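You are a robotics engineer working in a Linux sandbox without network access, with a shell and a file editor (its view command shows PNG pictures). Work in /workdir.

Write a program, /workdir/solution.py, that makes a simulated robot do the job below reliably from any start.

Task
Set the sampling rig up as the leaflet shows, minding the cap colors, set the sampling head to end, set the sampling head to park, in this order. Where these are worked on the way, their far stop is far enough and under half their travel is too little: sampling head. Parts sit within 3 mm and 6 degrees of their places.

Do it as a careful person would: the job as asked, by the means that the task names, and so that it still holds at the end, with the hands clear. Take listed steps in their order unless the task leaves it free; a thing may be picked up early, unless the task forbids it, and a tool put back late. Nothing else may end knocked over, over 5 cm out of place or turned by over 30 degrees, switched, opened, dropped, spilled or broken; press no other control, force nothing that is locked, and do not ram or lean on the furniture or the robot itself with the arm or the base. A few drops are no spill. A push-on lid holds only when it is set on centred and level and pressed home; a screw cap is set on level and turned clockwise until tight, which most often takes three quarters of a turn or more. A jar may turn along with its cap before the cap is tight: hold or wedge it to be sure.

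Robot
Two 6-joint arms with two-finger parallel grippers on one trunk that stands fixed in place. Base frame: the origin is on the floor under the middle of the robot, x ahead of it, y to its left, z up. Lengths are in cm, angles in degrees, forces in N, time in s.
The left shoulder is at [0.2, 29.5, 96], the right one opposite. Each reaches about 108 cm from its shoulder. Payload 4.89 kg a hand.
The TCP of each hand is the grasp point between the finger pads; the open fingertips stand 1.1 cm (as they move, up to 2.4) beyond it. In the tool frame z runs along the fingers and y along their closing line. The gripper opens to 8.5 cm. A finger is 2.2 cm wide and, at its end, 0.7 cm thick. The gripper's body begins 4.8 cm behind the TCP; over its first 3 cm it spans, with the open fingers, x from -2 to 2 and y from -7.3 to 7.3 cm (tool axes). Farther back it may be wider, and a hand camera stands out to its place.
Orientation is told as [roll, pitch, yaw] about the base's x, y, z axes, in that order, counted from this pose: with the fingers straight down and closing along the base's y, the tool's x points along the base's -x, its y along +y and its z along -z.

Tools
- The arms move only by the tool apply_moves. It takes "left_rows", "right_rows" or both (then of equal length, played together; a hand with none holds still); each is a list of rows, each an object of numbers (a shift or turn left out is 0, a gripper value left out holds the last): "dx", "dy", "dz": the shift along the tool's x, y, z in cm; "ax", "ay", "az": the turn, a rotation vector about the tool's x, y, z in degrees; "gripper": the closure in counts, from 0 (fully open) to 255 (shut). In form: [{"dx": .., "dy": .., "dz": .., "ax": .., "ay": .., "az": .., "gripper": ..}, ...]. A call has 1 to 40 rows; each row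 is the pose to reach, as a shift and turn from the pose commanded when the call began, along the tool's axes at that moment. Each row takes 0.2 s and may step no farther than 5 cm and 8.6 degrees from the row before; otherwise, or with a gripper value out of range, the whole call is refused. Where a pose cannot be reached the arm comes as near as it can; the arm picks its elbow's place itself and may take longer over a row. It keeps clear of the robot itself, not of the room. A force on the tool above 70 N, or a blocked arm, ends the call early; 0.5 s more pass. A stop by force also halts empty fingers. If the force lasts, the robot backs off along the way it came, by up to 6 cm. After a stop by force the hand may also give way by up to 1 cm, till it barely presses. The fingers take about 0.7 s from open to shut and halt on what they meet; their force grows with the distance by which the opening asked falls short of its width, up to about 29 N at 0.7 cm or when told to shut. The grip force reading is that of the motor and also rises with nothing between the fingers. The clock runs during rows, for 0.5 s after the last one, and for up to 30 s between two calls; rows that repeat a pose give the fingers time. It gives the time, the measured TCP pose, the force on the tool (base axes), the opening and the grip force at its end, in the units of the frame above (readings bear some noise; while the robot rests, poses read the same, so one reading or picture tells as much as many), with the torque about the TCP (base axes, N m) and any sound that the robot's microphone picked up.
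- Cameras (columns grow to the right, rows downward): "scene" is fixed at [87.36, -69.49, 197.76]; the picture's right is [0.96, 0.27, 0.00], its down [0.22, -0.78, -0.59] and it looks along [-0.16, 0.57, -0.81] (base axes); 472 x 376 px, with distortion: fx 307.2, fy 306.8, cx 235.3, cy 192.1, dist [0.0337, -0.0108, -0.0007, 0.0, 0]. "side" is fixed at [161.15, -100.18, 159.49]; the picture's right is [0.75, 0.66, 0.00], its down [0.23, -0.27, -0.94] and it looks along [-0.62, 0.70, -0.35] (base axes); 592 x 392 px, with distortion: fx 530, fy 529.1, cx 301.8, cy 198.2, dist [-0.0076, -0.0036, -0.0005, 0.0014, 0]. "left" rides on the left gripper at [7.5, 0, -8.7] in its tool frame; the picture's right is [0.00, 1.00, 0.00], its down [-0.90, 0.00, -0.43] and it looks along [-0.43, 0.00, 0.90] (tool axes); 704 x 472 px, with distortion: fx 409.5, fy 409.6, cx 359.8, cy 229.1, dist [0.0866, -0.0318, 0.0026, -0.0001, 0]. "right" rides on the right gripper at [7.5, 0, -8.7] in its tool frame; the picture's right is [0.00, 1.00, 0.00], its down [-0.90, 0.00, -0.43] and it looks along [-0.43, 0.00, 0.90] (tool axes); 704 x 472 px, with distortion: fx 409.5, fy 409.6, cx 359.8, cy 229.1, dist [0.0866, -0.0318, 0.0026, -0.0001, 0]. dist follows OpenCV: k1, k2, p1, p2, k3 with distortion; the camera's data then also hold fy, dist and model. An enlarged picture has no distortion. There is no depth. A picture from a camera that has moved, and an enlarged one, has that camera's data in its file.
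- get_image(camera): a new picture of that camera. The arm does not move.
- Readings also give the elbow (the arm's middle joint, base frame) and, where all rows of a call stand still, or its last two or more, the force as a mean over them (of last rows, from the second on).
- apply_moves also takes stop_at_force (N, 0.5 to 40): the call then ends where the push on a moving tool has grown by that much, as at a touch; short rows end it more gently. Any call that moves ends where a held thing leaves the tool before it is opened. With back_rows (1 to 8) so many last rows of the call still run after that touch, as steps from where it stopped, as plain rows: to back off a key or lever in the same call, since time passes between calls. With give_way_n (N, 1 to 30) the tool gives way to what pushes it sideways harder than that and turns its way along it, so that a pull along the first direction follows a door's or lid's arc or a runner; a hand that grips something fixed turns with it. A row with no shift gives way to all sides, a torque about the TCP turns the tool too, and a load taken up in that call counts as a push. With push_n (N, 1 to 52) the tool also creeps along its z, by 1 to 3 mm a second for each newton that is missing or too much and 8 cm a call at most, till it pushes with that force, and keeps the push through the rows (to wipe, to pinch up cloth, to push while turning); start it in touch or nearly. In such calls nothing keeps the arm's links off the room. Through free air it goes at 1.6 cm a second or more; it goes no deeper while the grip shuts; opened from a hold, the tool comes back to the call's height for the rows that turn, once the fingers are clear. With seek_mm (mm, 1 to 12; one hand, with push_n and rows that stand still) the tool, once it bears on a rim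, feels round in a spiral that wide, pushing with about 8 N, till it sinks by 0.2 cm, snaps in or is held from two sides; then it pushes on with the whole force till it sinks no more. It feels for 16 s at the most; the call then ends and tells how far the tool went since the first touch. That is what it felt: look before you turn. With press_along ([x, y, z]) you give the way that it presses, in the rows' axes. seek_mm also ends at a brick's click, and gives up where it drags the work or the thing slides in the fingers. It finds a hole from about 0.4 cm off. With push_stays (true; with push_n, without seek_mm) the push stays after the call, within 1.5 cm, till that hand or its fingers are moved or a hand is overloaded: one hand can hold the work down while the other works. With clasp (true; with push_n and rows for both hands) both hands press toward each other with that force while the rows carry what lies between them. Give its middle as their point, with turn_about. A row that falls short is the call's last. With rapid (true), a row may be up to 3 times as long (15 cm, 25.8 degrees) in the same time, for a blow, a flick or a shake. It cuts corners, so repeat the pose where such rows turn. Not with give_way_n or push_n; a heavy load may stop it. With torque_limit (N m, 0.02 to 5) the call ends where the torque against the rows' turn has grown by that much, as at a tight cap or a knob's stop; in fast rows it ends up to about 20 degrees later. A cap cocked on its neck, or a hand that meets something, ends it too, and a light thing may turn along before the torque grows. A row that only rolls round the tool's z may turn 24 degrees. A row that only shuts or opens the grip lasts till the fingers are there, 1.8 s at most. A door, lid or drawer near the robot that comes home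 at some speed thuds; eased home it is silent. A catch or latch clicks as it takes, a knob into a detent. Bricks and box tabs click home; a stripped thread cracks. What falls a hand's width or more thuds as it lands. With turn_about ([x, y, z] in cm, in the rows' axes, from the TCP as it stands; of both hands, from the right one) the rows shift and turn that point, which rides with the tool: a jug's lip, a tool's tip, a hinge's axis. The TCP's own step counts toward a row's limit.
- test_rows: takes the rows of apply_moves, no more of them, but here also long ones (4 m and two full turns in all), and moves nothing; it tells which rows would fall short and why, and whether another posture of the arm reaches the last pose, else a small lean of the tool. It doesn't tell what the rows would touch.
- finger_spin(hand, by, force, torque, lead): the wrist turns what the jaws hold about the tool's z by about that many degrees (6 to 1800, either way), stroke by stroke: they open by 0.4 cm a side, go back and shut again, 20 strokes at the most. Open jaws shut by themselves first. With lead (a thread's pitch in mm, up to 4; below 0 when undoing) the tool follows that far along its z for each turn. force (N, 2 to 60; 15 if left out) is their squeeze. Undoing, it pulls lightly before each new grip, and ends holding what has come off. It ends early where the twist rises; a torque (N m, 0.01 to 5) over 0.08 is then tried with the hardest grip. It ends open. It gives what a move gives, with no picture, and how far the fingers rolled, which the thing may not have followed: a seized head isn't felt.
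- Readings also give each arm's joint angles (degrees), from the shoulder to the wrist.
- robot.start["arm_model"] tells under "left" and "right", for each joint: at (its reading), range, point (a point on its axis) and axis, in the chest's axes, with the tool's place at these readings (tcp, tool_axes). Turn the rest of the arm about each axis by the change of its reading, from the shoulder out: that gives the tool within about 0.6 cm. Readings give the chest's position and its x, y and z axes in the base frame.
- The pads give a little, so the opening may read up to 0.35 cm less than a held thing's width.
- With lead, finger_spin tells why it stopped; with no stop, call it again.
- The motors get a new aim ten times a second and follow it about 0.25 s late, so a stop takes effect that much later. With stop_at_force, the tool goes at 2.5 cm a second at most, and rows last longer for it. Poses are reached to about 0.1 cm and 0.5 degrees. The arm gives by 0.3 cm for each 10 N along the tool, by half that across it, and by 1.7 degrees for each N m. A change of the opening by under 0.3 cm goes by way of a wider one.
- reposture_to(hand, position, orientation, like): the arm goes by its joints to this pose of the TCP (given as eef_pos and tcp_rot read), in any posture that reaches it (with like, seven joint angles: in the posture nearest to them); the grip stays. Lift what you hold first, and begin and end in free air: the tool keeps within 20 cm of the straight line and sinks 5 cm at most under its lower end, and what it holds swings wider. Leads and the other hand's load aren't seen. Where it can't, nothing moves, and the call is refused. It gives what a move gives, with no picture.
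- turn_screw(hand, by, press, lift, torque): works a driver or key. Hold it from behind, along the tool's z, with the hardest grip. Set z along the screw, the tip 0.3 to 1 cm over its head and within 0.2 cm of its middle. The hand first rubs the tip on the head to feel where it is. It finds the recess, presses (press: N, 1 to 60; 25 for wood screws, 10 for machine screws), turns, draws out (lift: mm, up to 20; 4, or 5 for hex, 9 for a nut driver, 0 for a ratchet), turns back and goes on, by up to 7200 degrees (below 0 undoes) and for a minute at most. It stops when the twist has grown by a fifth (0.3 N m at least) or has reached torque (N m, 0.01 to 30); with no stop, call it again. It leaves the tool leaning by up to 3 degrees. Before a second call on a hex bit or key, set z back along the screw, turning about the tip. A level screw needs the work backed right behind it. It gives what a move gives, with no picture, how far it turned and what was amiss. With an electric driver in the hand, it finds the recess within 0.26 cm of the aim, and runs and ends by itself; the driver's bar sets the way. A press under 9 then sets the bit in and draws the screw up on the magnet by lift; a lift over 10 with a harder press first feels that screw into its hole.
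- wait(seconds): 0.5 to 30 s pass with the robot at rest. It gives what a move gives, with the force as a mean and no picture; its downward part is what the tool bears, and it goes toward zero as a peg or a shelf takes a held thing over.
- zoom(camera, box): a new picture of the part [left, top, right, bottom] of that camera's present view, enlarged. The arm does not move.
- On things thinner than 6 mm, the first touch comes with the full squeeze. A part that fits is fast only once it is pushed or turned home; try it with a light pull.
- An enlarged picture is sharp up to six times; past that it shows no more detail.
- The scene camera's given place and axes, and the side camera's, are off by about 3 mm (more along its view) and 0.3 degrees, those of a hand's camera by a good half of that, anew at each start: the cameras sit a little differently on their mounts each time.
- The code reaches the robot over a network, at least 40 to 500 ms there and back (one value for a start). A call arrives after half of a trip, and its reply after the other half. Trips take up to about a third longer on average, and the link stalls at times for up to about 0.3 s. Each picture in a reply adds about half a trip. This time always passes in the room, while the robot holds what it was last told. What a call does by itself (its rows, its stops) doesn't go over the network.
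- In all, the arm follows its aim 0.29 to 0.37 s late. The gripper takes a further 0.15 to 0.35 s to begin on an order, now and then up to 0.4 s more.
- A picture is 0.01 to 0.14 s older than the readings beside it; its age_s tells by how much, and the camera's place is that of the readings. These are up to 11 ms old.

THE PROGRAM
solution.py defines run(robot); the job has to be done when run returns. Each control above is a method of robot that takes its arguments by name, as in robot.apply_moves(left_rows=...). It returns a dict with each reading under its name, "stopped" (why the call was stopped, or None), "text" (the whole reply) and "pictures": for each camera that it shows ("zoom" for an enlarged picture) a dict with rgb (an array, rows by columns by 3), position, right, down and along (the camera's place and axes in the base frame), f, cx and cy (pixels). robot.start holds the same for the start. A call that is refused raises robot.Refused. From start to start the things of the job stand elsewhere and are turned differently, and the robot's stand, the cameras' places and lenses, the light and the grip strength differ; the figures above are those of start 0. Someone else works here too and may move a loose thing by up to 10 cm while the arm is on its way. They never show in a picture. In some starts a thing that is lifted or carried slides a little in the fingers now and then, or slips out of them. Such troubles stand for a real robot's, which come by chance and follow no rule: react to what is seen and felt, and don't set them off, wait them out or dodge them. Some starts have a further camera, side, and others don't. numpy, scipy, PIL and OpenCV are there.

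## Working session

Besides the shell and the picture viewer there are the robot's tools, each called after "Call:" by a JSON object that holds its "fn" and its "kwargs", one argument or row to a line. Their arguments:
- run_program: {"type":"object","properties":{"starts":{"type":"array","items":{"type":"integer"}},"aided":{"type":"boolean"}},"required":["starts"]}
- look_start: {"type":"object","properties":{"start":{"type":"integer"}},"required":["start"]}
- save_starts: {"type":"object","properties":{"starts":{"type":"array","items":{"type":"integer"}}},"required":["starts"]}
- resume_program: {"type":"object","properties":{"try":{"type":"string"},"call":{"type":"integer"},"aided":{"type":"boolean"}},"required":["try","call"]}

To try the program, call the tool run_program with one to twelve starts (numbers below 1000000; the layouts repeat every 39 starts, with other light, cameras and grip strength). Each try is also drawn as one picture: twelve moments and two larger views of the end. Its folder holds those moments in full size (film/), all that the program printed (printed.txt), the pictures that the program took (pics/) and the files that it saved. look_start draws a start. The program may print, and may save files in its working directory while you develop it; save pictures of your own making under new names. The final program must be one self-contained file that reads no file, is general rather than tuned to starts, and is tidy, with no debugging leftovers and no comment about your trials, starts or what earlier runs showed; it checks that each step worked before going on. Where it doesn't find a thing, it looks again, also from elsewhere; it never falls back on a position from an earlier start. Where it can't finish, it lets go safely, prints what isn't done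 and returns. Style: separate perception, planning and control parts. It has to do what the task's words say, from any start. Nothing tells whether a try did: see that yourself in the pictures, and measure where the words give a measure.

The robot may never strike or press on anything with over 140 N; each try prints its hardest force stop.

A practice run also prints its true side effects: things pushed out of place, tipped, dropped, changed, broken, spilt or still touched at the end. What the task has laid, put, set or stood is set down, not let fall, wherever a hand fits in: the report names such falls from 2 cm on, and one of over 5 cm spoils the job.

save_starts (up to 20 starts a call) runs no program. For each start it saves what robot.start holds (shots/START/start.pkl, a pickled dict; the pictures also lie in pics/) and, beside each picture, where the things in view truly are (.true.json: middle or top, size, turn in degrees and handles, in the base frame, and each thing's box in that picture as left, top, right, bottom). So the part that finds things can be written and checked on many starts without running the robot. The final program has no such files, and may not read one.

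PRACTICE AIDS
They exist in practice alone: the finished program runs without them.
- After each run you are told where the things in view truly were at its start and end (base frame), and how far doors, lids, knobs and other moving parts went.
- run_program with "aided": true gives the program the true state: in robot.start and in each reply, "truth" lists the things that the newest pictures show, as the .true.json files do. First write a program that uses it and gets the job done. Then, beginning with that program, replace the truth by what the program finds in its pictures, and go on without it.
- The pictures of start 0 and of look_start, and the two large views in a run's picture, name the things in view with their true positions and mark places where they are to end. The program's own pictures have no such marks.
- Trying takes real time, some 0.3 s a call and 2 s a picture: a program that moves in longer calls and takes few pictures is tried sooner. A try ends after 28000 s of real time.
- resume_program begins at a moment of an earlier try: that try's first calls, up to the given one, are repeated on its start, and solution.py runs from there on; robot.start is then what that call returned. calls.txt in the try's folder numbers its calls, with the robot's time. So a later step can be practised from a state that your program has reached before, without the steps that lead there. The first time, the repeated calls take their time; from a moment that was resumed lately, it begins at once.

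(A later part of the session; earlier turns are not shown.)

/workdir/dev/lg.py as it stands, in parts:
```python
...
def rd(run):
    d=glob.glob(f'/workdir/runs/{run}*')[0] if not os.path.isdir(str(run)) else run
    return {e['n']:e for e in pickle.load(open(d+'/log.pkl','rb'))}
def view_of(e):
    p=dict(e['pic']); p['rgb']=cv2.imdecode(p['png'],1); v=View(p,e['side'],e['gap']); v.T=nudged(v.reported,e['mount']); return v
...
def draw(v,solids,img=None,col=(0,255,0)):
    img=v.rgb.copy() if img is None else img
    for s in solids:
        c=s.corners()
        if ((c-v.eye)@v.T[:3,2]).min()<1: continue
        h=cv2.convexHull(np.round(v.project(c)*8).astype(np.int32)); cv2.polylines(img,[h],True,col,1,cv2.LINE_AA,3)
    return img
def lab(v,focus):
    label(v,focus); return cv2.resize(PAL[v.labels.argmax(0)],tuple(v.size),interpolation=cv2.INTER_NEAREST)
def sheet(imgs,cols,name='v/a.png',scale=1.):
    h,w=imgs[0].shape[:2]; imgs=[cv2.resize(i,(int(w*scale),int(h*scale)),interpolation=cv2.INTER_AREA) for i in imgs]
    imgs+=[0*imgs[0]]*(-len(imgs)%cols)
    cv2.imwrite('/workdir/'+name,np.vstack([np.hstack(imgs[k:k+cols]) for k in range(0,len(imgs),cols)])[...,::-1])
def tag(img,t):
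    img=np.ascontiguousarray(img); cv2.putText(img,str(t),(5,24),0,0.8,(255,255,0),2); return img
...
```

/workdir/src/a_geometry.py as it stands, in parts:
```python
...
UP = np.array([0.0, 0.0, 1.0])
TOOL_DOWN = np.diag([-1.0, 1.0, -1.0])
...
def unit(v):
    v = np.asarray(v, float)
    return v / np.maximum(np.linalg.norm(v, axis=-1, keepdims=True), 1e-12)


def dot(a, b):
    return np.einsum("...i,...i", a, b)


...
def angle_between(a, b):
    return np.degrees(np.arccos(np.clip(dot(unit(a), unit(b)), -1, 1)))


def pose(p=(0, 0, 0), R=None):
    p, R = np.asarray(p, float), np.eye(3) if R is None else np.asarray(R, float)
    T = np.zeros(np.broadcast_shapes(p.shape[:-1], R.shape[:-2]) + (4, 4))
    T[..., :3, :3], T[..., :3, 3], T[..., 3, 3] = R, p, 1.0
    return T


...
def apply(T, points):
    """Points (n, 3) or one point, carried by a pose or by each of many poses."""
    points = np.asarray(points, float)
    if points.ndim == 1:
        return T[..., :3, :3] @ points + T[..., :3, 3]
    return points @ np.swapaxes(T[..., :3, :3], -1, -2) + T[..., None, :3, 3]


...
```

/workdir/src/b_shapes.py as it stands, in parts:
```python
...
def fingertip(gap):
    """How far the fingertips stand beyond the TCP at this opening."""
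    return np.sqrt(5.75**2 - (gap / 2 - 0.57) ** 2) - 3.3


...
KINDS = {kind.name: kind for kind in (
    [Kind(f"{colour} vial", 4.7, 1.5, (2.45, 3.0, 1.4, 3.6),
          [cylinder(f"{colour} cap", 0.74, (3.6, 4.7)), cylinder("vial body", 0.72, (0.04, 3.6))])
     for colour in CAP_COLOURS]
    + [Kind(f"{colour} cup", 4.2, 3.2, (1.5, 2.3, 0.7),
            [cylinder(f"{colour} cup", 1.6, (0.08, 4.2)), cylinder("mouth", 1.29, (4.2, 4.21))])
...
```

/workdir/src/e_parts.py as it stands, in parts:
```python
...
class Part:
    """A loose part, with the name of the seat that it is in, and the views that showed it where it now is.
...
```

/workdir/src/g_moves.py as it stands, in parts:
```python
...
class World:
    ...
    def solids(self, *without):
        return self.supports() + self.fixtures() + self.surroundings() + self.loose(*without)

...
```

```bash
cd /workdir; cat src/f_routes.py dev/spy.py dev/lg.py
```

```text
from c_views import *  # build: drop

# =====================================================================================
# Planning: free space, routes and viewpoints
# =====================================================================================


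def carry_balls(T, balls):
    return np.column_stack([apply(T, balls[:, :3]), balls[:, 3]])


def clearance(balls, solids, far):
    """For each set of balls (..., n, 4): its least distance from the solids, or far if that is more."""
    least = np.full(balls.shape[:-1], far)
    if least.size:
        low, high = balls[..., :3].reshape(-1, 3).min(axis=0), balls[..., :3].reshape(-1, 3).max(axis=0)
        for solid in solids:
            if solid.distance((low + high) / 2) < np.linalg.norm(high - low) / 2 + balls[..., 3].max() + far:
                least = np.minimum(least, solid.distance(balls[..., :3]) - balls[..., 3])
    return least.min(axis=-1)


class Body:
    """Balls that move as one, sorted into bunches so that those far from a solid can be passed over."""

    def __init__(self, balls):
        bunches = [balls]
        while len(bunches[0]) > 20:
            bunches = [half for b in bunches
                       for half in np.array_split(b[np.argsort(b[:, np.ptp(b[:, :3], axis=0).argmax()])], 2)]
        self.bunches = np.array([np.resize(bunch, bunches[0].shape) for bunch in bunches])
        self.middles = self.bunches[..., :3].mean(axis=1)
        self.extents = (np.linalg.norm(self.bunches[..., :3] - self.middles[:, None], axis=-1) + self.bunches[..., 3]).max(axis=1)
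        self.middle = self.middles.mean(axis=0)
        self.extent = (np.linalg.norm(self.middles - self.middle, axis=1) + self.extents).max()

    def clearance(self, T, solids, far):
        """For each pose: the least distance from the solids, or far if that is more."""
        shape, T = T.shape[:-2], T.reshape(-1, 4, 4)
        least, middle, middles = np.full(len(T), far), apply(T, self.middle), apply(T, self.middles)
        for solid in solids:
            near = np.flatnonzero(solid.distance(middle) - self.extent < least)
            if len(near):
                at, bunch = np.nonzero(solid.distance(middles[near]) - self.extents < least[near, None])
                balls = self.bunches[bunch]
                gaps = solid.distance(apply(T[near[at]], balls[..., :3])) - balls[..., 3]
                np.minimum.at(least, near[at], gaps.min(axis=1))
        return least.reshape(shape)


def line(a, b, step=1.5, turn_step=5.0):
    """Poses along the straight way from a to b, both included."""
    twist = turn_of(b[:3, :3] @ a[:3, :3].T)
    count = int(np.ceil(max(np.linalg.norm(b[:3, 3] - a[:3, 3]) / step, np.linalg.norm(twist) / turn_step, 1)))
    share = np.linspace(0, 1, count + 1)[:, None]
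    return pose(a[:3, 3] * (1 - share) + b[:3, 3] * share, turn(share * twist) @ a[:3, :3])


@dataclass
class Space:
    """What one arm has to keep clear of. gaps: the openings it goes with; load: balls that cover what it holds."""
    kinematics: Kinematics
    solids: list
    gaps: tuple = (FULL_GAP,)
    load: np.ndarray = field(default_factory=lambda: np.zeros((0, 4)))

    def __post_init__(self):
        self.solids = self.solids + waiting_arm(-np.sign(self.kinematics.base[1]))

    def arm_room(self, T):
        """Room that the arm's links have at tool poses T (< 0: out of reach or too near something)."""
        _, chain, room = self.kinematics.solve(T)
        ok = room > 0
        room[ok] = np.minimum(room[ok], clearance(link_balls(chain[ok]), self.solids, 6.0) - 0.7)
        return room

    @cached_property
    def hand(self):
        between = [beads((0, -gap / 2, z), (0, gap / 2, z), PAD_HALF, 1.2) for gap in self.gaps
                   for z in fingertip(gap) - np.array([PAD_HALF, 3.2])]
        return Body(np.vstack([*map(finger_balls, self.gaps), *between, HAND_BODY, self.load]))

    def hand_room(self, T, far):
        return self.hand.clearance(T, self.solids, far)

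    def allows(self, path, margin):
        """Whether a path keeps the margin, which may taper to the room there is at its two ends."""
        q = self.kinematics.solve(path)[0]
        arm = self.arm_room(path)
        if np.abs(np.diff(q, axis=0)).max(initial=0) > 30 or arm.min() < min(0.0, arm[0] - 0.2):
            return False
        hand = self.hand_room(path, margin)
        run = np.concatenate([[0], np.cumsum(np.linalg.norm(np.diff(path[:, :3, 3], axis=0), axis=1))])
        taper = np.minimum(hand[0] + 0.2 * np.maximum(run - 5, 0), hand[-1] + 0.2 * np.maximum(run[-1] - run - 5, 0))
        return bool(np.all(hand >= np.minimum(margin, taper - 0.1) - 1e-6))

    def sidestep(self, T, margin):
        """The way from T to the nearest pose from which the hand can rise past everything."""
        steps = [reach * heading(azimuth) + rise * UP
                 for reach, rise in ((1.5, 1), (3, 1.5), (6, 2), (3, -0.3)) for azimuth in range(0, 360, 45)]
        for step in [0 * UP, *steps]:
            aside = shifted(T, step)
            rise = line(aside, shifted(aside, 16 * UP))
            rise = rise[np.cumprod(self.kinematics.solve(rise)[2] > 0) > 0]
            if len(rise) > 2 and self.allows(np.concatenate([line(T, aside, 0.7), rise[1:]]), margin):
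                return line(T, aside, 0.7) if step.any() else T[None]
        return T[None]

    def swing(self, a, b):
        """Poses from a to b with all joints moving evenly."""
        qa, qb = self.kinematics.solve(np.stack([a, b]))[0]
        path = self.kinematics.forward(np.linspace(qa, qb, int(np.abs(qb - qa)[:3].sum() / 1.5 + np.abs(qb - qa).max() / 4) + 2))
        path[0], path[-1] = a, b
        return path

    def way_out(self, start, height):
        """A path carried on till it is at least this high, straight up or drawing back toward the shoulder."""
        T = start[-1]
        rise = max(height - T[2, 3], 0.0)
        inward = unit((self.kinematics.base - T[:3, 3]) * [1, 1, 0])
        for back in (0, 5, 10, 16):
            top = shifted(T, rise * UP + back * inward)
            if self.kinematics.solve(top)[2] > 0:
                knee = shifted(T, min(rise, 3.0) * UP)
                return np.concatenate([start, line(T, knee)[1:], line(knee, top)[1:]])
        return None

    def route(self, a, b, floor, margin):
        """A free path between two tool poses, as low as may be; None if there is none."""
        start, end, tried = self.sidestep(a, margin), self.sidestep(b, margin), set()
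        for height in floor + np.array([0, 9, 12, 16, 21, 26, 31, 37, 44]):
            key = (max(height, a[2, 3]), max(height, b[2, 3]))
            rise, fall = self.way_out(start, height), self.way_out(end, height)
            if key in tried or rise is None or fall is None:
                continue
            tried.add(key)
            for middle in (line(rise[-1], fall[-1]), self.swing(rise[-1], fall[-1])):
                path = np.concatenate([rise, middle[1:], fall[-2::-1]])
                if self.allows(path, margin):
                    return path
        return self.detour(start, end, floor, margin)

    def detour(self, start, end, floor, margin):
        """A free path between the ends of two short ones, by way of poses drawn in toward the shoulder."""
        for height, reach in itertools.product((12, 22, 32, 40), (42, 52, 34)):
            rise, fall = self.way_out(start, floor + height), self.way_out(end, floor + height)
            if rise is None or fall is None:
                continue
            legs = [rise]
            for top in (rise[-1], fall[-1]):
                out = unit((top[:3, 3] - self.kinematics.base) * [1, 1, 0])
                drawn_in = pose(self.kinematics.base * [1, 1, 0] + reach * out + (floor + 36) * UP,
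                                frame_along((0, 0, 0), -UP, top[:3, 0])[:3, :3])
                legs.append(self.swing(legs[-1][-1], drawn_in)[1:])
            path = np.concatenate(legs + [self.swing(legs[-1][-1], fall[-1])[1:], fall[-2::-1]])
            if self.allows(path, margin):
                return path
        return None


def tool_poses_facing(target, distances, tilts, azimuths, rolls=(0,), above=0.0):
    """Tool poses whose camera faces the target, tilted from straight down toward each azimuth.

    above: by how many degrees the target is to appear above the middle of the picture.
    """
    distance, tilt, azimuth, roll = np.array(list(itertools.product(distances, tilts, azimuths, rolls)), float).T
    R = (turn(azimuth[:, None] * UP) @ turn(tilt[:, None] * [0, -1, 0]) @ turn([180, 0, 0]) @ turn([0, 0, -90])
         @ turn(roll[:, None] * UP))
    return pose(target - distance[:, None] * R[:, :, 2], R @ turn([-above, 0, 0])) @ inverse(CAMERA_MOUNT)


def hidden(cameras, points, solids):
    """For each pose of a hand's camera, the share of the points that lie behind solids, by the fingers or out of the picture."""
    eyes, local = cameras[:, :3, 3], apply(inverse(cameras), points)
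    across, down = local[..., 0] / local[..., 2], local[..., 1] / local[..., 2]
    covered = (np.abs(across) > 0.8) | (down < -0.52) | (down > 0.05)
    for k, point in enumerate(points):
        rays, lengths = unit(eyes - point), np.linalg.norm(eyes - point, axis=1)
        for solid in solids:
            if solid.distance(point) > 0:
                covered[:, k] |= solid.entry(point, rays) < lengths
    return covered.mean(axis=1)


def viewpoints(space, now, points, occluders, distance, tilt, earlier):
    """Tool poses for a picture of the points from about this distance and tilt, unlike the earlier views, with costs."""
    target = points.mean(axis=0)
    tools = tool_poses_facing(target, distance * np.array([1, 1.25, 1.6]), range(2, 63, 12), range(0, 360, 20), (-35, 0, 35), 10)
    tools = tools[space.arm_room(tools) > 0.3]
    tools = tools[space.hand_room(tools, 3.0) > 2.5]
    eyes = (tools @ CAMERA_MOUNT)[:, :3, 3]
    joints = space.kinematics.solve(np.concatenate([now[None], tools]))[0]
    cost = (np.abs(angle_between(eyes - target, UP) - tilt) / 15 + 3 * (np.linalg.norm(eyes - target, axis=1) / distance - 1)
            + np.abs(joints[1:] - joints[0]).max(axis=1) / 120 + 8 * hidden(tools @ CAMERA_MOUNT, points, occluders))
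    for view in earlier:
        if view.inside(view.project(target)):
            cost += 3 * np.maximum(1 - angle_between(eyes - target, view.eye - target) / 35, 0)
    order = np.argsort(cost)[:4]
    return list(zip(cost[order], tools[order]))
from k_job import *  # build: drop
import os, pickle, time, traceback
LIMIT, began = globals().get('LIMIT', 3000), time.time()
_run = run
np.set_printoptions(precision=2, suppress=True, linewidth=200)


def run(robot):
    log, notes, state = [], [], dict(job=None, t=0, n=0)

    def say(*a):
        notes.append(f"[{state['n']} {state['t']:.0f}s] " + " ".join(str(x) for x in a))
        open("notes.txt", "a").write(notes[-1] + "\n")

    class Spy:
        Refused, start = robot.Refused, robot.start

        def __getattr__(self, name):
            def call(**kw):
                if time.time() - began > LIMIT or os.path.exists("/workdir/STOP"):
                    raise RuntimeError("out of practice time")
                r = getattr(robot, name)(**kw)
                state["n"] += 1
                state["t"] = r.get("t", state["t"])
                state["truth"] = r.get("truth", [])
                job = state["job"]
                cell = job.cell
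                if name in ("zoom", "get_image"):
                    pic = dict(list(r["pictures"].values())[0])
                    rgb = pic.pop("rgb")
                    pic["png"] = cv2.imencode(".png", rgb, [cv2.IMWRITE_PNG_COMPRESSION, 1])[1]
                    w, arm = cell.world, cell.arms[kw["camera"]]
                    import sys
                    f, names = sys._getframe(), []
                    while f:
                        names.append(f.f_code.co_name)
                        f = f.f_back
                    tag = next((n for n in names[2:] if n not in ("picture",)), "")
                    log.append(dict(n=state["n"], tag=tag, side=arm.side, pic=pic, truth=r.get("truth", []), gap=arm.gap, tool=arm.T, mount=arm.mount_error,
                                    world=w and (w.stage, w.board, w.travel, [(p.kind.name, p.T, p.seat) for p in w.parts]),
                                    load=cell.load and (cell.load[0].kind.name, cell.load[1])))
                else:
                    side = "left" if "left_rows" in kw else "right" if "right_rows" in kw else cell.arm.side
                    log.append(dict(n=state["n"], tag=name, side=side, opts={k: v for k, v in kw.items() if "rows" not in k}, rows=len(kw.get(side + "_rows", [])),
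                                    reply={k: v for k, v in r.items() if k not in ("pictures",) and not k.startswith(OTHER[side])}))
                    if r["stopped"] and not kw.get("stop_at_force") and not kw.get("seek_mm"):
                        say("STOPPED", r["stopped"])
                return r
            return call

    def true_of(part, T=None):
        words = {"rinse vial": "rinse", "cream cup": "cream", "orange cup": "orange", "block": "five-well", "syringe": "syringe"}
        word = words.get(part.kind.name, part.kind.name.split()[0] + "-capped scr")
        T = part.T if T is None else T
        middle = apply(T, part.kind.middle)
        c = [t for t in state.get("truth", []) if word in t["name"]]
        if not c:
            return ""
        t = min(c, key=lambda t: np.linalg.norm(middle - t["centre"]))
        return f"err {middle - t['centre']} tilt {angle_between(T[:3, 2], UP):.1f}/{t['tilt']}"

    Spy.say, Spy.true_of = staticmethod(say), staticmethod(true_of)

    def wrap_(cls, name, after):
        f = getattr(cls, name)

        def g(self, *a, **k):
            try:
                r = f(self, *a, **k)
            except Trouble as e:
                if not isinstance(e, NoWay) or name != "go":
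                    say(name, "raised", e)
                raise
            text = after(self, r, *a)
            if text is not None:
                say(name, text)
            return r
        setattr(cls, name, g)

    def tl(T):
        return round(angle_between(T[:3, 2], -UP))
    init = Job.__init__

    def init2(self, r):
        init(self, r)
        state["job"] = self
    Job.__init__ = init2
    wrap_(Scout, "calibrate", lambda s, r, *a: f"{s.world.stage[:3, 3]} {azimuth_of(s.world.stage[:3, 0]):.2f} {s.cell.usable}")
    wrap_(Scout, "find_head", lambda s, r: f"{s.world.travel:.2f}")
    wrap_(Scout, "search", lambda s, r, v, *a: f"{len(v)} views, missing {s.missing()}")
    wrap_(Scout, "lose", lambda s, r, p: f"{p.kind.name} {p.middle} {true_of(p)}")
    wrap_(Scout, "study", lambda s, r, p: None if r else f"{p.kind.name} {r} {true_of(p)}")
    wrap_(Scout, "confirm", lambda s, r, p: f"{p.kind.name} {r} {true_of(p)}")
    wrap_(Scout, "look_in_hand", lambda s, r: f"gap {s.cell.arm.gap} {true_of(s.cell.load[0], s.cell.arm.T @ s.cell.load[1])}")
    wrap_(Scout, "inspect", lambda s, r, ps: "; ".join(f"{p.kind.name} {p.seat} {true_of(p)}" for p in ps))
    wrap_(Planner, "next_move", lambda s, m, p, *a: f"{p.kind.name} " + (f"[{m.part.kind.name}] {m.side} tilts {tl(m.pick)}/{tl(m.place)} to {m.seat.name} cost {m.cost:.1f} open {m.opening:.1f}" if m else "none"))
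    wrap_(Planner, "slide", lambda s, m, *a: f"{m and (m[0], tl(m[1]), m[2:])}")
    wrap_(Handler, "close_in", lambda s, r, T, *a: f"gap {s.cell.arm.gap} off {s.cell.arm.T[:3, 3] - T[:3, 3]} F {s.cell.arm.force}")
    wrap_(Handler, "lower", lambda s, r, seat, T: f"{r} off {s.cell.arm.T[:3, 3] - T[:3, 3]} F {s.cell.arm.force}")
    wrap_(Handler, "release", lambda s, r, seat: f"{seat.name}")
    wrap_(Arm, "press_down", lambda s, r, *a: f"{s.T[:3, 3]} F {s.force}")
    for name in ("put_down", "hover", "pick_up", "slide_to", "empty_hand", "draw_head"):
        wrap_(Handler, name, lambda *a: None)
    import builtins
    globals()["print"] = lambda *a: (say("PRINT", *a), builtins.print(*a) if str(a[0])[:4] in ("Done", "Stop", "Whil") or str(a[0])[0].isdigit() else None)
    try:
        _run(Spy())
    except Exception:
        traceback.print_exc()
        notes.append(traceback.format_exc())
    pickle.dump(log, open("log.pkl", "wb"))
    open("notes.txt", "w").write("\n".join(notes) + "\n")
    print(state["n"], "calls", sum("pic" in e for e in log), "pictures", round(time.process_time()), "s cpu", round(time.time() - began), "s real")
import sys,os,glob,pickle; sys.path[:0]=['/workdir/src','/workdir/dev']
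os.environ['OPENBLAS_NUM_THREADS']='1'
from g_moves import *
np.set_printoptions(precision=2,suppress=True,linewidth=200)
def rd(run):
    d=glob.glob(f'/workdir/runs/{run}*')[0] if not os.path.isdir(str(run)) else run
    return {e['n']:e for e in pickle.load(open(d+'/log.pkl','rb'))}
def view_of(e):
    p=dict(e['pic']); p['rgb']=cv2.imdecode(p['png'],1); v=View(p,e['side'],e['gap']); v.T=nudged(v.reported,e['mount']); return v
def world_at(e):
    s,b,t,P=e['world']; return World(s,b,t,[Part(KINDS[k],T,seat) for k,T,seat in P if k in KINDS])
PAL=np.array([(0,0,0),(255,0,0),(255,255,0),(0,255,0),(0,80,255),(255,255,255),(0,255,255),(90,0,140),(170,120,255),(255,230,170),(255,120,0),(255,0,255),(150,150,150),(0,120,120),(120,255,120),(255,150,150),(120,120,0),(255,255,120),(120,60,0)],np.uint8)
def draw(v,solids,img=None,col=(0,255,0)):
    img=v.rgb.copy() if img is None else img
    for s in solids:
        c=s.corners()
        if ((c-v.eye)@v.T[:3,2]).min()<1: continue
        h=cv2.convexHull(np.round(v.project(c)*8).astype(np.int32)); cv2.polylines(img,[h],True,col,1,cv2.LINE_AA,3)
    return img
def lab(v,focus):
    label(v,focus); return cv2.resize(PAL[v.labels.argmax(0)],tuple(v.size),interpolation=cv2.INTER_NEAREST)
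def sheet(imgs,cols,name='v/a.png',scale=1.):
    h,w=imgs[0].shape[:2]; imgs=[cv2.resize(i,(int(w*scale),int(h*scale)),interpolation=cv2.INTER_AREA) for i in imgs]
    imgs+=[0*imgs[0]]*(-len(imgs)%cols)
    cv2.imwrite('/workdir/'+name,np.vstack([np.hstack(imgs[k:k+cols]) for k in range(0,len(imgs),cols)])[...,::-1])
def tag(img,t):
    img=np.ascontiguousarray(img); cv2.putText(img,str(t),(5,24),0,0.8,(255,255,0),2); return img
if __name__=='__main__':
    L=rd(sys.argv[1]); mode=sys.argv[2]; ns=[]
    for a in sys.argv[3:]:
        ns+=list(range(int(a.split('-')[0]),int(a.split('-')[-1])+1))
    ns=[n for n in ns if n in L]
    if mode=='m':
        for n in ns:
            e=L[n]; s=e['side']
            if 'reply' in e:
                r=e['reply']; print(n,e['tag'],s[0],e['rows'],e['opts'],r['t'],r[s+'_eef_pos'],r[s+'_tcp_rot'],'F',r[s+'_wrist_force'],r[s+'_wrist_torque'],'g',r[s+'_finger_gap'],r[s+'_grasp_force'],(r['stopped'] or '')[:60],{k:v for k,v in r.items() if 'mean' in k} or '')
            else: print(n,'pic',e['tag'])
    elif mode=='t':
        for n in ns: print(n,L[n].get('reply',{}).get('text'))
    else:
        out=[]
        for n in ns:
            e=L[n]
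            if 'pic' not in e: continue
            v=view_of(e); w=world_at(e)
            if e['load']:
                p=Part(KINDS[e['load'][0]],e['tool']@e['load'][1]); w.parts=[p]
            out.append(tag(draw(v,w.loose()) if 'o' in mode else v.rgb.copy(),n))
            if 'l' in mode:
                d=v.T[:3,2]; focus=v.eye+d*(v.eye[2]-93)/max(-d[2],.3) if not e['load'] else p.middle
                out.append(lab(v,focus))
        sheet(out,2 if len(out)<=4 else 4 if 'l' in mode else 3,scale=1 if len(out)<=4 else .55 if 'l' in mode else .66)
```

```bash
cd /workdir; grep -n -A40 "next_move syringe" runs/018_start80/notes.txt | head -90 | cut -c1-220; echo; grep -n -A40 "next_move syringe" runs/018_start87/notes.txt | head -80 | cut -c1-220
```

```text
103:[367 1027s] next_move syringe [syringe] right tilts 15/15 to hole cost 1.4 open 4.2
104-[369 1032s] confirm syringe True err [0.   0.07 0.1 ] tilt 0.0/0
105-[372 1040s] close_in gap 2.17 off [-0.01 -0.02 -0.06] F [-0.28  0.19  0.24]
106-[375 1052s] look_in_hand gap 2.17 err [-1.06 -0.37 -0.65] tilt 8.3/1
107-[378 1059s] look_in_hand gap 2.17 err [-1.04 -0.39 -0.81] tilt 0.2/8
108-[381 1074s] press_down [ 55.23  18.43 120.76] F [-0.61 -0.32  6.37]
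109-[382 1091s] press_down [ 55.29  18.54 120.49] F [-1.26 -0.55  7.73]
110-[382 1091s] lower False off [-0.01 -0.03  8.65] F [-1.26 -0.55  7.73]
111-[386 1097s] look_in_hand gap 2.17 err [-1.05 -0.35 -1.03] tilt 0.4/10
112-[389 1112s] press_down [ 55.22  18.51 120.43] F [-0.83 -0.33  6.42]
113-[390 1129s] press_down [ 55.33  18.42 120.11] F [-1.44 -0.94  7.69]
114-[390 1129s] lower False off [ 0.03 -0.15  8.27] F [-1.44 -0.94  7.69]
115-[391 1131s] put_down raised the syringe does not go in
116-[391 1131s] PRINT Trying again: the syringe does not go in.
117-[397 1153s] look_in_hand gap 2.17 err [-0.6  -0.24 -0.87] tilt 8.1/13
118-[399 1157s] look_in_hand gap 2.17 err [-0.75 -0.21 -0.76] tilt 0.2/4
119-[402 1173s] press_down [ 64.34 -43.41 110.07] F [-0.29 -0.12  6.46]
120-[403 1180s] press_down [ 64.68 -43.41 109.04] F [-0.07 -0.15  6.88]
121-[403 1180s] lower False off [0.46 0.09 4.51] F [-0.07 -0.15  6.88]
122-[406 1185s] look_in_hand gap 2.17 err [-1.37 -0.47 -1.95] tilt 7.1/3
123-[409 1192s] look_in_hand gap 2.17 err [-1.14 -0.36 -2.19] tilt 0.4/10
124-[412 1210s] lower False off [ 0.04  0.   -0.92] F [0.1 0.2 0.4]
125-[413 1214s] put_down raised the syringe does not go in
126-[413 1214s] PRINT Setting down again: the syringe does not go in.
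127-[416 1220s] look_in_hand gap 2.17 err [-0.92 -1.07 -1.54] tilt 0.3/10
128-[418 1225s] look_in_hand gap 2.17 err [-0.97 -1.01 -1.52] tilt 0.3/10
129-[421 1243s] lower False off [ 0.09  0.02 -0.93] F [-0.4  0.  -0.6]
130-[424 1249s] look_in_hand gap 2.17 err [-0.88 -1.07 -1.57] tilt 0.3/10
131-[427 1267s] lower False off [-0.04 -0.03 -1.08] F [ 1.  -0.6 -0.7]
132-[428 1271s] put_down raised the syringe does not go in
133-[428 1271s] PRINT Setting down again: the syringe does not go in.
134-[434 1288s] lose syringe [ 50.35 -25.79  97.7 ] err [-643.65 1466.11 6098.1 ] tilt 0.3/94
135-[434 1288s] release None
136-[440 1300s] search 3 views, missing ['syringe']
137-[452 1324s] search 6 views, missing ['syringe']
138-[476 1386s] search 12 views, missing ['syringe']
139-[500 1441s] search 12 views, missing ['syringe']
140-[512 1475s] search 6 views, missing ['syringe']
141-[537 1532s] search 12 views, missing ['syringe']
142-[561 1589s] search 12 views, missing ['syringe']
143-[573 1620s] search 6 views, missing ['syringe']

78:[279 787s] next_move syringe [syringe] right tilts 45/45 to hole cost 3.8 open 4.2
79-[283 804s] confirm syringe True err [-0.1   0.08  0.11] tilt 0.0/0
80-[288 816s] close_in raised the fingers shut to 1.2 cm instead of 2.2 cm
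81-[288 816s] pick_up raised the fingers shut to 1.2 cm instead of 2.2 cm
82-[288 816s] PRINT Trying again: the fingers shut to 1.2 cm instead of 2.2 cm.
83:[292 824s] next_move syringe [syringe] left tilts 45/45 to hole cost 4.1 open 4.2
84-[295 839s] confirm syringe True err [-0.07 -0.04  0.11] tilt 0.0/0
85-[298 848s] close_in gap 2.16 off [-0.01 -0.01  0.03] F [0.02 0.15 0.1 ]
86-[302 867s] look_in_hand gap 2.16 err [-0.27 -0.18  0.13] tilt 0.1/3
87-[304 873s] lower False off [ 0.05 -0.1   9.85] F [-1.2  0.2 -0.4]
88-[307 877s] look_in_hand gap 2.16 err [-0.21 -0.16  0.16] tilt 0.1/3
89-[309 883s] lower False off [0.03 0.07 9.9 ] F [-0.1 -0.1 -0.2]
90-[310 885s] put_down raised the syringe does not go in
91-[310 885s] PRINT Trying again: the syringe does not go in.
92-[314 902s] look_in_hand gap 2.16 err [-0.26  0.37  0.31] tilt 0.3/4
93-[316 908s] lower False off [-0.01  0.05 10.08] F [ 0.8  0.  -0.2]
94-[319 912s] look_in_hand gap 2.16 err [-0.25  0.36  0.38] tilt 0.1/4
95-[321 918s] lower False off [ 0.02  0.15 10.08] F [-0.2 -0.4  0.1]
96-[322 920s] put_down raised the syringe does not go in
97-[322 920s] PRINT Setting down again: the syringe does not go in.
98-[327 939s] look_in_hand gap 2.16 err [ 0.28 -0.14 -0.5 ] tilt 7.6/5
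99-[327 939s] hover raised the syringe cannot be seated as it is held
100-[327 939s] put_down raised the syringe cannot be seated as it is held
101-[327 939s] PRINT Setting down again: the syringe cannot be seated as it is held.
102-[336 962s] lose syringe [ 61.04 -34.83  97.07] err [-650.06 1440.27 6103.27] tilt 7.6/167
103-[336 962s] release None
104-[344 986s] search 3 views, missing ['syringe']
105-[356 1014s] search 6 views, missing ['syringe']
106-[381 1074s] search 12 views, missing ['syringe']
107-[405 1129s] search 12 views, missing ['syringe']
108-[417 1159s] search 6 views, missing ['syringe']
109-[441 1218s] search 12 views, missing ['syringe']
110-[468 1295s] search 12 views, missing ['syringe']
111-[481 1328s] search 6 views, missing ['syringe']
112-[506 1385s] search 12 views, missing ['syringe']
113-[530 1441s] search 12 views, missing ['syringe']
114-[542 1474s] search 6 views, missing ['syringe']
115-[566 1531s] search 12 views, missing ['syringe']
116-[592 1604s] search 12 views, missing ['syringe']
117-[592 1604s] PRINT Stopped: could not fill: hole. Not done: set the sampling rig up; set the head to END; set the head to PARK.
118-[593 1611s] PRINT 593 calls 221 pictures 253 s cpu 2830 s real
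```

```bash
cd /workdir; for k in 81 83 84 85 86 88 89 90 91; do echo == $k; grep -A12 "next_move syringe" runs/018_start$k/notes.txt | head -12 | cut -c1-200; done; cat /tmp/label18.txt
```

```text
== 81
[279 756s] next_move syringe [syringe] right tilts 45/45 to hole cost 3.7 open 4.2
[282 766s] confirm syringe True err [-0.03 -0.06  0.04] tilt 0.0/0
[285 774s] close_in gap 2.14 off [-0.   -0.08  0.02] F [-0.09 -0.18  0.21]
[289 792s] look_in_hand gap 2.14 err [-0.05 -0.01 -0.04] tilt 0.0/1
[292 808s] lower True off [ 0.01 -0.    0.07] F [-0.2  0.7  1.9]
[295 812s] release hole
[301 832s] find_head 0.00
[305 839s] inspect syringe hole err [-0.03  0.04 -0.01] tilt 0.0/0
[305 839s] slide ('left', 30, (4.2, np.float64(33.0)))
[309 854s] close_in gap 2.2 off [ 0.14  0.02 -0.01] F [-0.06  0.04  0.1 ]
[318 882s] find_head 32.38
[318 882s] slide ('left', 30, (4.2, np.float64(-0.6)))
== 83
[299 850s] next_move syringe [syringe] left tilts 45/45 to hole cost 3.8 open 4.2
[302 861s] confirm syringe True err [-0.13  0.05  0.1 ] tilt 0.0/0
[305 870s] close_in gap 2.01 off [ 0.03 -0.03 -0.07] F [-0.13  0.04  0.1 ]
[308 881s] look_in_hand gap 2.01 err [-0.05  0.14  0.06] tilt 0.3/0
[311 898s] press_down [ 64.4   35.43 112.85] F [-0.14  1.01  2.54]
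[312 903s] press_down [ 64.41  35.54 111.12] F [0.2  1.59 3.3 ]
[312 903s] lower True off [-0.08  0.17  0.15] F [0.2  1.59 3.3 ]
[315 907s] release hole
[319 916s] find_head 0.00
[323 923s] inspect syringe hole err [-0.03  0.08  0.05] tilt 0.0/0
[323 923s] slide ('left', 15, (4.2, np.float64(33.0)))
[327 937s] close_in gap 2.16 off [-0.01  0.01 -0.12] F [0.17 0.4  0.03]
== 84
[276 736s] next_move syringe [syringe] left tilts 45/45 to hole cost 4.6 open 4.2
[279 750s] confirm syringe True err [ 0.01 -0.03 -0.02] tilt 0.3/0
[282 757s] close_in gap 2.08 off [0.09 0.03 0.06] F [ 0.13 -0.07  0.03]
[285 768s] look_in_hand gap 2.08 err [-0.02  0.04 -0.04] tilt 0.2/1
[289 786s] press_down [ 69.56  35.36 111.05] F [-1.4   0.13  3.39]
[289 786s] lower True off [-0.01  0.01 -0.13] F [-1.4   0.13  3.39]
[292 790s] release hole
[296 798s] find_head 0.00
[300 804s] inspect syringe hole err [-0.04 -0.04  0.12] tilt 0.0/0
[300 804s] slide ('left', 30, (4.2, np.float64(33.0)))
[304 817s] close_in gap 2.16 off [ 0.01 -0.01  0.07] F [-0.27  0.91  0.08]
[313 845s] find_head 32.33
== 85
[318 921s] next_move syringe [syringe] right tilts 45/45 to hole cost 4.0 open 4.2
[320 927s] confirm syringe True err [ 0.05 -0.16 -0.07] tilt 1.1/0
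[323 935s] close_in gap 2.08 off [-0.03 -0.04  0.05] F [ 0.1  -0.13  0.12]
[326 947s] look_in_hand gap 2.04 err [ 0.17 -0.09 -0.08] tilt 0.2/3
[329 963s] press_down [ 68.46  26.83 113.26] F [ 0.96 -0.57  1.85]
[330 969s] press_down [ 68.35  26.82 111.01] F [-0.12  0.31  5.48]
[330 969s] lower True off [ 0.06 -0.16 -0.09] F [-0.12  0.31  5.48]
[333 974s] release hole
[338 991s] find_head 0.00
[342 998s] inspect syringe hole err [-0.01 -0.    0.05] tilt 0.0/0
[342 998s] slide ('left', 30, (4.2, np.float64(33.0)))
[346 1013s] close_in gap 2.14 off [ 0.15 -0.01 -0.1 ] F [-0.17 -1.02  0.01]
== 86
[320 842s] next_move syringe [syringe] right tilts 30/30 to hole cost 2.7 open 4.2
[323 850s] confirm syringe True err [ 0.01 -0.03  0.05] tilt 0.0/0
[326 858s] close_in gap 2.16 off [ 0.03 -0.09  0.03] F [0.09 0.16 0.01]
[329 870s] look_in_hand gap 2.16 err [ 0.02 -0.05 -0.03] tilt 0.2/0
[332 886s] lower True off [ 0.04 -0.    0.04] F [-0.4  0.2  0.3]
[335 891s] release hole
[341 910s] find_head 0.00
[345 916s] inspect syringe hole err [-0.05  0.01  0.  ] tilt 0.0/0
[345 916s] slide ('left', 30, (4.2, np.float64(33.0)))
[349 928s] close_in gap 2.14 off [-0.05 -0.06 -0.06] F [ 0.02  0.04 -0.01]
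[358 959s] find_head 32.40
[358 959s] slide ('left', 30, (4.2, np.float64(-0.6)))
== 88
[290 774s] next_move syringe [syringe] right tilts 45/45 to hole cost 3.7 open 4.2
[293 783s] confirm syringe True err [ 0.03 -0.01  0.1 ] tilt 0.0/0
[296 790s] close_in gap 2.17 off [ 0.04 -0.03 -0.12] F [-0.07  0.02  0.29]
[300 809s] look_in_hand gap 2.17 err [ 0.  0. -0.] tilt 0.2/0
[304 827s] press_down [ 64.9   27.12 110.98] F [1.18 0.95 3.52]
[304 827s] lower True off [-0.05 -0.    0.05] F [1.18 0.95 3.52]
[307 831s] release hole
[312 848s] find_head 0.00
[316 854s] inspect syringe hole err [ 0.   -0.08  0.05] tilt 0.0/0
[316 854s] slide ('left', 30, (4.2, np.float64(33.0)))
[320 865s] close_in gap 2.19 off [0.05 0.   0.01] F [-0.2   1.47  0.41]
[329 894s] find_head 32.35
== 89
[299 800s] next_move syringe [syringe] right tilts 45/45 to hole cost 4.0 open 4.2
[301 807s] confirm syringe True err [0.04 0.01 0.09] tilt 0.0/0
[304 815s] close_in gap 2.14 off [-0.05  0.02 -0.08] F [-0.13 -0.14  0.02]
[307 826s] look_in_hand gap 2.14 err [0.07 0.03 0.06] tilt 0.0/0
[310 843s] lower True off [-0.02 -0.01  0.05] F [-0.7  0.3  0.8]
[313 848s] release hole
[319 867s] find_head 0.10
[323 874s] inspect syringe hole err [ 0.08 -0.08  0.04] tilt 0.0/0
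[323 874s] slide ('left', 30, (4.2, np.float64(33.0)))
[327 890s] close_in gap 2.16 off [ 0.01  0.05 -0.  ] F [0.03 0.64 0.02]
[336 921s] find_head 32.40
[336 921s] slide ('left', 30, (4.2, np.float64(-0.6)))
== 90
[305 809s] next_move syringe [syringe] left tilts 45/45 to hole cost 3.7 open 4.2
[308 822s] confirm syringe True err [-0.01  0.08  0.11] tilt 0.0/0
[311 831s] close_in gap 2.12 off [ 0.23  0.14 -0.02] F [-0.23 -0.09 -0.04]
[315 849s] look_in_hand gap 2.08 err [-0.07 -0.11  0.06] tilt 0.1/1
[319 867s] press_down [ 63.94  32.78 111.09] F [-1.44 -0.15  2.95]
[319 867s] lower True off [-0.1  -0.06  0.06] F [-1.44 -0.15  2.95]
[322 871s] release hole
[326 879s] find_head 0.00
[330 886s] inspect syringe hole err [-0.08 -0.02  0.06] tilt 0.0/0
[330 886s] slide ('left', 15, (4.2, np.float64(33.0)))
[334 899s] close_in gap 2.15 off [ 0.11 -0.03  0.05] F [-0.29  0.78  0.05]
[343 929s] find_head 32.40
== 91
[303 951s] next_move syringe [syringe] left tilts 30/30 to hole cost 2.7 open 4.2
[305 957s] confirm syringe True err [-0.02  0.14  0.08] tilt 0.0/0
[308 966s] close_in gap 2.16 off [ 0.02 -0.09  0.02] F [0.05 0.09 0.29]
[311 978s] look_in_hand gap 2.16 err [-0.13  0.08 -0.01] tilt 0.3/0
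[314 996s] lower True off [-0.03  0.02  0.08] F [ 0.4 -0.3  0.2]
[317 1001s] release hole
[321 1010s] find_head 0.00
[325 1019s] inspect syringe hole err [-0.04  0.07  0.03] tilt 0.0/0
[325 1019s] slide ('left', 15, (4.2, np.float64(33.0)))
[329 1035s] close_in gap 2.16 off [ 0.02 -0.06  0.1 ] F [ 0.14 -1.27  0.35]
[338 1068s] find_head 32.38
[338 1068s] slide ('left', 0, (4.2, np.float64(-0.6)))
018_start100 17
```

```bash
cd /workdir; cat > /tmp/v.py <<'E'
import sys; sys.path[:0]=['/workdir/dev']
from lg import *
out=[]
for run,ns in (('018_start80',[375]),('018_start87',[302]),('018_start85',[326]),('018_start86',[329])):
    L=rd(run)
    for n in ns:
        e=L[n]; v=view_of(e); p=Part(KINDS[e['load'][0]],e['tool']@e['load'][1])
        a=tag(draw(v,p.solids()),f'{run[-2:]} {n}'); b=lab(v,p.middle)
        out+=[v.rgb[:, 130:590].copy(),a[:,130:590],b[:,130:590]]
sheet(out[:6],3); sheet(out[6:],3,'v/b.png')
E
python3 /tmp/v.py
```

```text
(no output)
```

View /workdir/v/a.png

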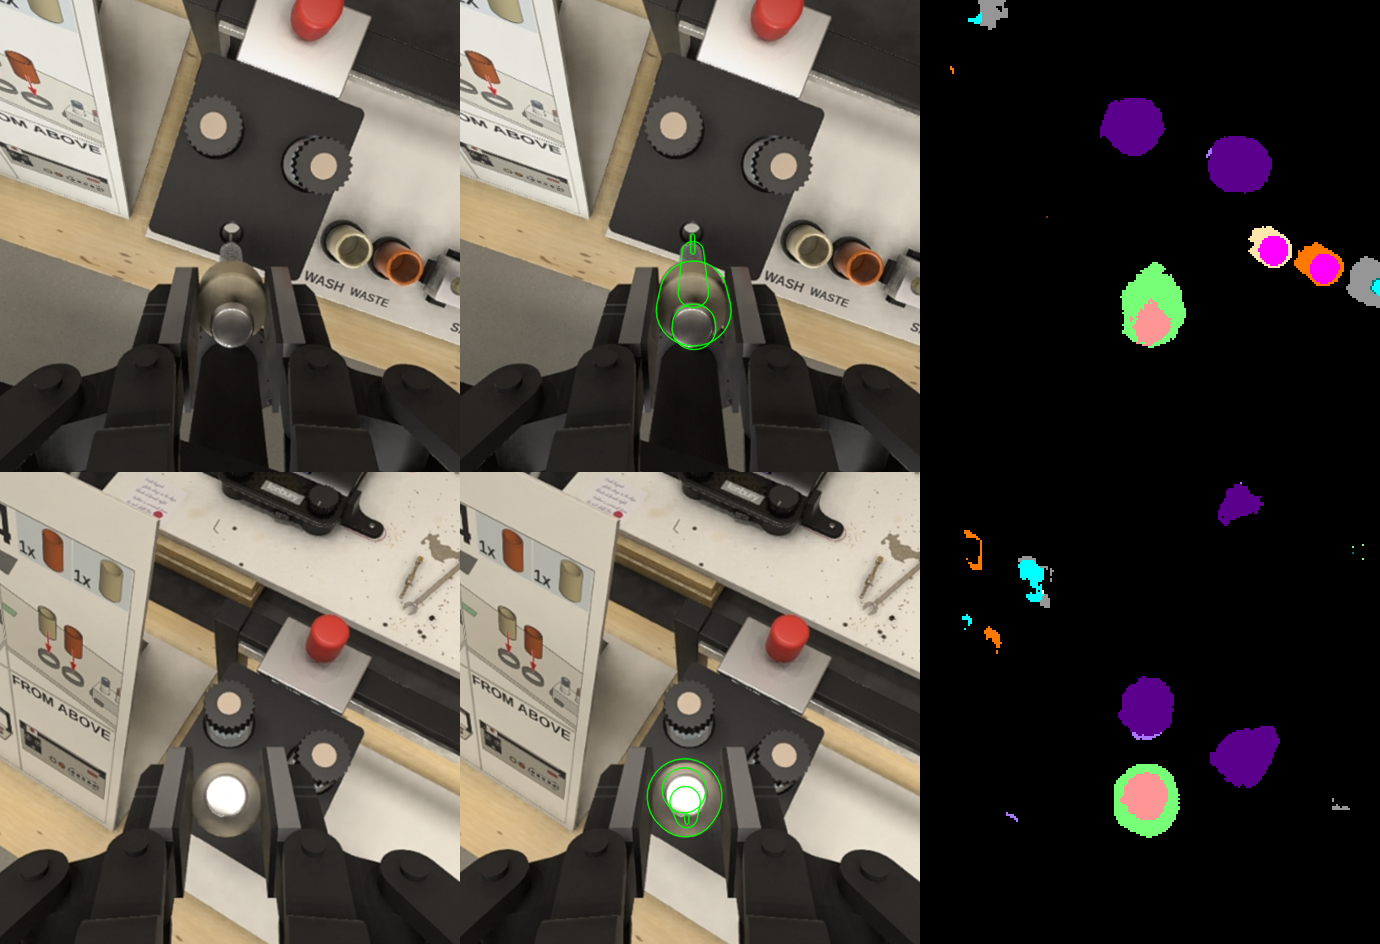

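```bash
cd /workdir; cat > /tmp/v.py <<'E'
import sys; sys.path[:0]=['/workdir/dev']
from lg import *
K=KINDS['syringe']
for k,ns in ((80,[372]),(81,[285]),(83,[305]),(84,[282]),(85,[323]),(86,[326]),(87,[285,286,287,298]),(88,[296]),(89,[304]),(90,[311]),(91,[308])):
    L=rd(f'018_start{k}')
    for n in ns:
        r=L[n]['reply']; s=L[n]['side']
        T=pose(r[s+'_eef_pos'],Rotation.from_euler('xyz',r[s+'_tcp_rot'],degrees=True).as_matrix()@TOOL_DOWN)
        t=None
        for m in range(n,0,-1):
            tr=[x for x in (L[m].get('truth') or L[m].get('reply',{}).get('truth') or []) if 'syringe' in x['name']]
            if tr: t=tr[0]; break
        c=np.array(t['centre']); foot=c-6.35*UP
        end=apply(T,[0,0,fingertip(2.2)])-foot
        d=unit(T[:3,2]*[1,1,0])
        print(k,n,'gap',r[s+'_finger_gap'],'pad end across %.2f side %.2f height %.2f'%(dot(end,d),dot(end,T[:3,1]),end[2]),'tilt %.0f'%angle_between(T[:3,2],-UP),m,t['tilt'])
E
python3 /tmp/v.py; python3 dev/lg.py 018_start87 m 283-290 295-304; cat dev/label2.py
```

```text
80 372 gap 2.17 pad end across 0.26 side 0.01 height 10.38 tilt 15 372 0
81 285 gap 2.14 pad end across 0.13 side -0.08 height 10.89 tilt 45 285 0
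83 305 gap 2.01 pad end across -0.39 side -0.08 height 10.85 tilt 45 305 0
84 282 gap 2.08 pad end across -0.21 side -0.15 height 10.98 tilt 45 282 0
85 323 gap 2.08 pad end across -0.30 side 0.22 height 10.81 tilt 45 323 0
86 326 gap 2.16 pad end across 0.72 side 0.06 height 10.68 tilt 30 326 0
87 285 gap 4.22 pad end across -0.22 side -0.29 height 11.34 tilt 45 285 0
87 286 gap 1.22 pad end across -0.58 side 0.07 height 11.45 tilt 45 286 0
87 287 gap 4.24 pad end across -0.57 side 0.04 height 11.32 tilt 45 287 0
87 298 gap 2.16 pad end across 0.82 side -0.03 height 10.96 tilt 45 298 0
88 296 gap 2.17 pad end across 0.10 side 0.07 height 10.82 tilt 45 296 0
89 304 gap 2.14 pad end across 0.87 side -0.03 height 10.85 tilt 45 304 0
90 311 gap 2.12 pad end across -0.04 side -0.09 height 10.91 tilt 45 311 0
91 308 gap 2.16 pad end across 0.56 side 0.04 height 10.80 tilt 30 308 0
283 pic confirm
284 apply_moves r 5 {} 806.9 [71.47, -24.79, 107.59] [-0.4, 45.4, 139.8] F [-0.4, 0.4, -0.7] [0.0, 0.05, 0.02] g 4.22 0.0  
285 apply_moves r 13 {'stop_at_force': 6.0} 810.4 [73.85, -26.78, 104.49] [-0.4, 45.4, 139.8] F [-0.2, -0.5, 0.1] [-0.03, 0.01, -0.01] g 4.22 0.0  
286 apply_moves r 2 {} 812.3 [73.81, -26.75, 104.7] [0.2, 45.4, 140.2] F [-0.9, 0.5, 3.6] [-0.08, 0.0, 0.0] g 1.22 39.7  {'right_mean force': [-0.82, 0.25, 2.65]}
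287 apply_moves r 2 {} 814.0 [73.82, -26.76, 104.49] [0.0, 45.0, 140.0] F [0.1, -1.0, 0.4] [-0.02, 0.01, 0.0] g 4.24 0.0  {'right_mean force': [-0.11, 0.07, 0.91]}
288 apply_moves r 8 {} 816.4 [70.65, -24.01, 108.63] [0.0, 45.0, 140.0] F [0.8, -0.4, -1.5] [-0.03, 0.0, 0.04] g 4.24 0.1  
289 apply_moves r 10 {} 820.1 [72.78, -26.27, 112.57] [-7.9, 3.8, 113.7] F [0.0, -0.2, 0.1] [0.01, 0.0, 0.0] g 4.24 0.2  
290 pic study
295 pic confirm
296 apply_moves l 5 {} 842.2 [73.54, -24.7, 107.45] [0.1, 45.0, 120.2] F [0.1, 0.3, -0.7] [-0.04, -0.02, 0.0] g 4.25 0.0  
297 apply_moves l 13 {'stop_at_force': 6.0} 845.7 [75.1, -27.51, 104.21] [0.1, 45.0, 120.2] F [0.2, 0.1, 0.4] [0.02, 0.02, 0.02] g 4.25 0.0  
298 apply_moves l 2 {} 847.6 [75.09, -27.5, 104.23] [0.1, 45.0, 120.2] F [-0.3, 0.6, 0.6] [0.0, 0.03, 0.0] g 2.16 39.7  {'left_mean force': [0.02, 0.15, 0.1]}
299 apply_moves l 15 {} 851.5 [75.12, -27.48, 115.88] [0.1, 45.0, 120.2] F [0.6, 0.6, -0.6] [0.05, 0.02, 0.01] g 2.16 39.2  
300 apply_moves l 32 {} 859.0 [78.07, 6.31, 122.13] [11.4, -39.2, -29.2] F [0.1, 0.0, 0.3] [-0.03, 0.02, 0.01] g 2.16 39.5  
301 apply_moves l 34 {} 866.7 [64.69, 32.51, 122.05] [0.1, 44.9, -150.2] F [0.6, 0.2, -0.5] [0.01, -0.02, -0.01] g 2.16 39.8  
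302 pic look_in_hand
303 apply_moves l 5 {} 870.9 [64.74, 32.64, 121.88] [0.1, 44.9, -150.2] F [-0.6, -0.8, -0.9] [0.0, 0.01, 0.02] g 2.16 39.7  
304 apply_moves l 40 {'stop_at_force': 3.0} 873.2 [64.77, 32.51, 120.93] [0.0, 44.8, -150.2] F [-1.2, 0.2, -0.4] [0.03, 0.07, -0.02] g 2.16 40.2 stopped in row 8 (left hand): the force on the tool changed  
"""Labels the pictures of spy logs."""
from lg import *
import label as LB
from label import render,scene_solids,items_of,IGN
R0={int(f.split('start')[1].split('.')[0])%39:f[:-6] for f in glob.glob('/workdir/data/*.parts')}
def kind_of(n):
    if 'five-well' in n: return 'block'
    if 'screening' in n: return n.split('-')[0]+' vial'
    for w,k in (('rinse','rinse vial'),('cream','cream cup'),('orange w','orange cup'),('sampling syr','syringe')):
        if w in n: return k
def tiltof(T): return angle_between(T[:3,2],UP)
def mid(k,T): return apply(T,KINDS[k].middle)
def true_state(e,static,d,stage,later=()):
    """poses of the parts (calibrated frame), unknown spheres, travel"""
    parts,unk,travel=[],[],None
    w=[(k,T) for k,T,_ in e['world'][3]]
    for t in e['truth']:
        if t['name']=='sampling head': travel=t['now']
        k=kind_of(t['name'])
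        if not k: continue
        c=np.array(t['centre'])+d; T=None
        if e['load'] and e['load'][0]==k:
            N=e['tool']@e['load'][1]
            if np.linalg.norm(mid(k,N)-c)<3:
                if np.linalg.norm(mid(k,N)-c)<.2 and abs(tiltof(N)-t['tilt'])<1.6: parts.append((k,shifted(N,.4*(c-mid(k,N))),True))
                else: unk.append((c,np.linalg.norm(t['size'])/2+.2))
                continue
        near=lambda L,tol:[T for kk,T in L if kk==k and np.linalg.norm(mid(k,T)-c)<tol and abs(tiltof(T)-t['tilt'])<2.5]
        if near(static,.2) and (k!='block' or abs(wrap(2*(azimuth_of(near(static,.2)[0][:3,1])-t['yaw'])))<4): T=near(static,.2)[0]
        elif t['tilt']<=1:
            yaw=t['yaw']-90
            if k=='block' and abs(wrap(2*(yaw-azimuth_of(stage[:3,0]))))<2.2: yaw=azimuth_of(stage[:3,0])
            T=pose(c-KINDS[k].middle,turn(yaw*UP)); own=near(w+list(later),.13)
            if own and k!='block': T=shifted(T,.5*(mid(k,own[0])-c))
        elif k!='block' and near(w+list(later),.2): T=near(w+list(later),.2)[0]
        if T is None: unk.append((c,np.linalg.norm(t['size'])/2+.2))
        else: parts.append((k,T,False))
    return parts,unk,travel
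def frames(run):
    L=rd(run); i=int(run.split('start')[1])%39; E=[e for e in L.values() if 'pic' in e and e['world'] and e['truth'] and e['tag'] not in('calibrate','read_leaflet')]
    if not E: return
    cal=pickle.load(open(R0[i]+'.cal','rb')); e0=cal['stage'][:3,3]-cal['true_stage'][:3,3]
    stage=E[-1]['world'][0]; d=stage[:3,3]-cal['true_stage'][:3,3]
    static=[(k,shifted(T,d-e0)) for k,T in pickle.load(open(R0[i]+'.parts','rb'))]; board=shifted(cal['true_board'],d)
    for j,e in enumerate(E):
        later=[(k,T) for f in E[j+1:j+4] for k,T,_ in f['world'][3]]
        parts,unk,travel=true_state(e,static,d,stage,later)
        yield e,parts,unk,stage,board,(e['world'][2] if travel is None else travel),d
def labelled(e,parts,unk,stage,board,travel):
    v=view_of(e)
    items=items_of([p[:2] for p in parts])+[(box('plug',(13.3,14.5),(-13.7,-10.9),(0,.65)).carried(board),CLASSES.index('plug'))]+[(s,0) for s in scene_solids(stage,board,travel)]
    return v,render(v,items,unk)
if __name__=='__main__':
    ims=[]; seen_states={}
    for run in sys.argv[1:]:
        for f in glob.glob(f'/workdir/data/set/{run}_*'): os.remove(f)
        count=0; eyes=[]
        for e,parts,unk,stage,board,travel,d in frames(run):
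            state=tuple(np.round([mid(k,T) for k,T,_ in sorted(parts,key=lambda p:p[0])]).ravel()); eye=e['tool']
            if any(s==state and np.linalg.norm(T-eye)<2 for s,T in eyes): continue
            eyes.append((state,eye))
            v,lab=labelled(e,parts,unk,stage,board,travel)
            if ((lab>0)&(lab<IGN)).sum()<1500 and e['n']%3: continue
            held=[v.scale_at(mid(k,T)) for k,T,h in parts if h]
            seen=[v.scale_at(mid(k,T)) for k,T,h in parts if v.inside(v.project(mid(k,T))) and (mid(k,T)-v.eye)@v.T[:3,2]>5]
            LB.save(f"{run}_{'h' if held else 'n'}{e['n']}",v,lab,held[0] if held else np.median(seen) if seen else v.f/30); count+=1
        print(run,count,flush=True)
```

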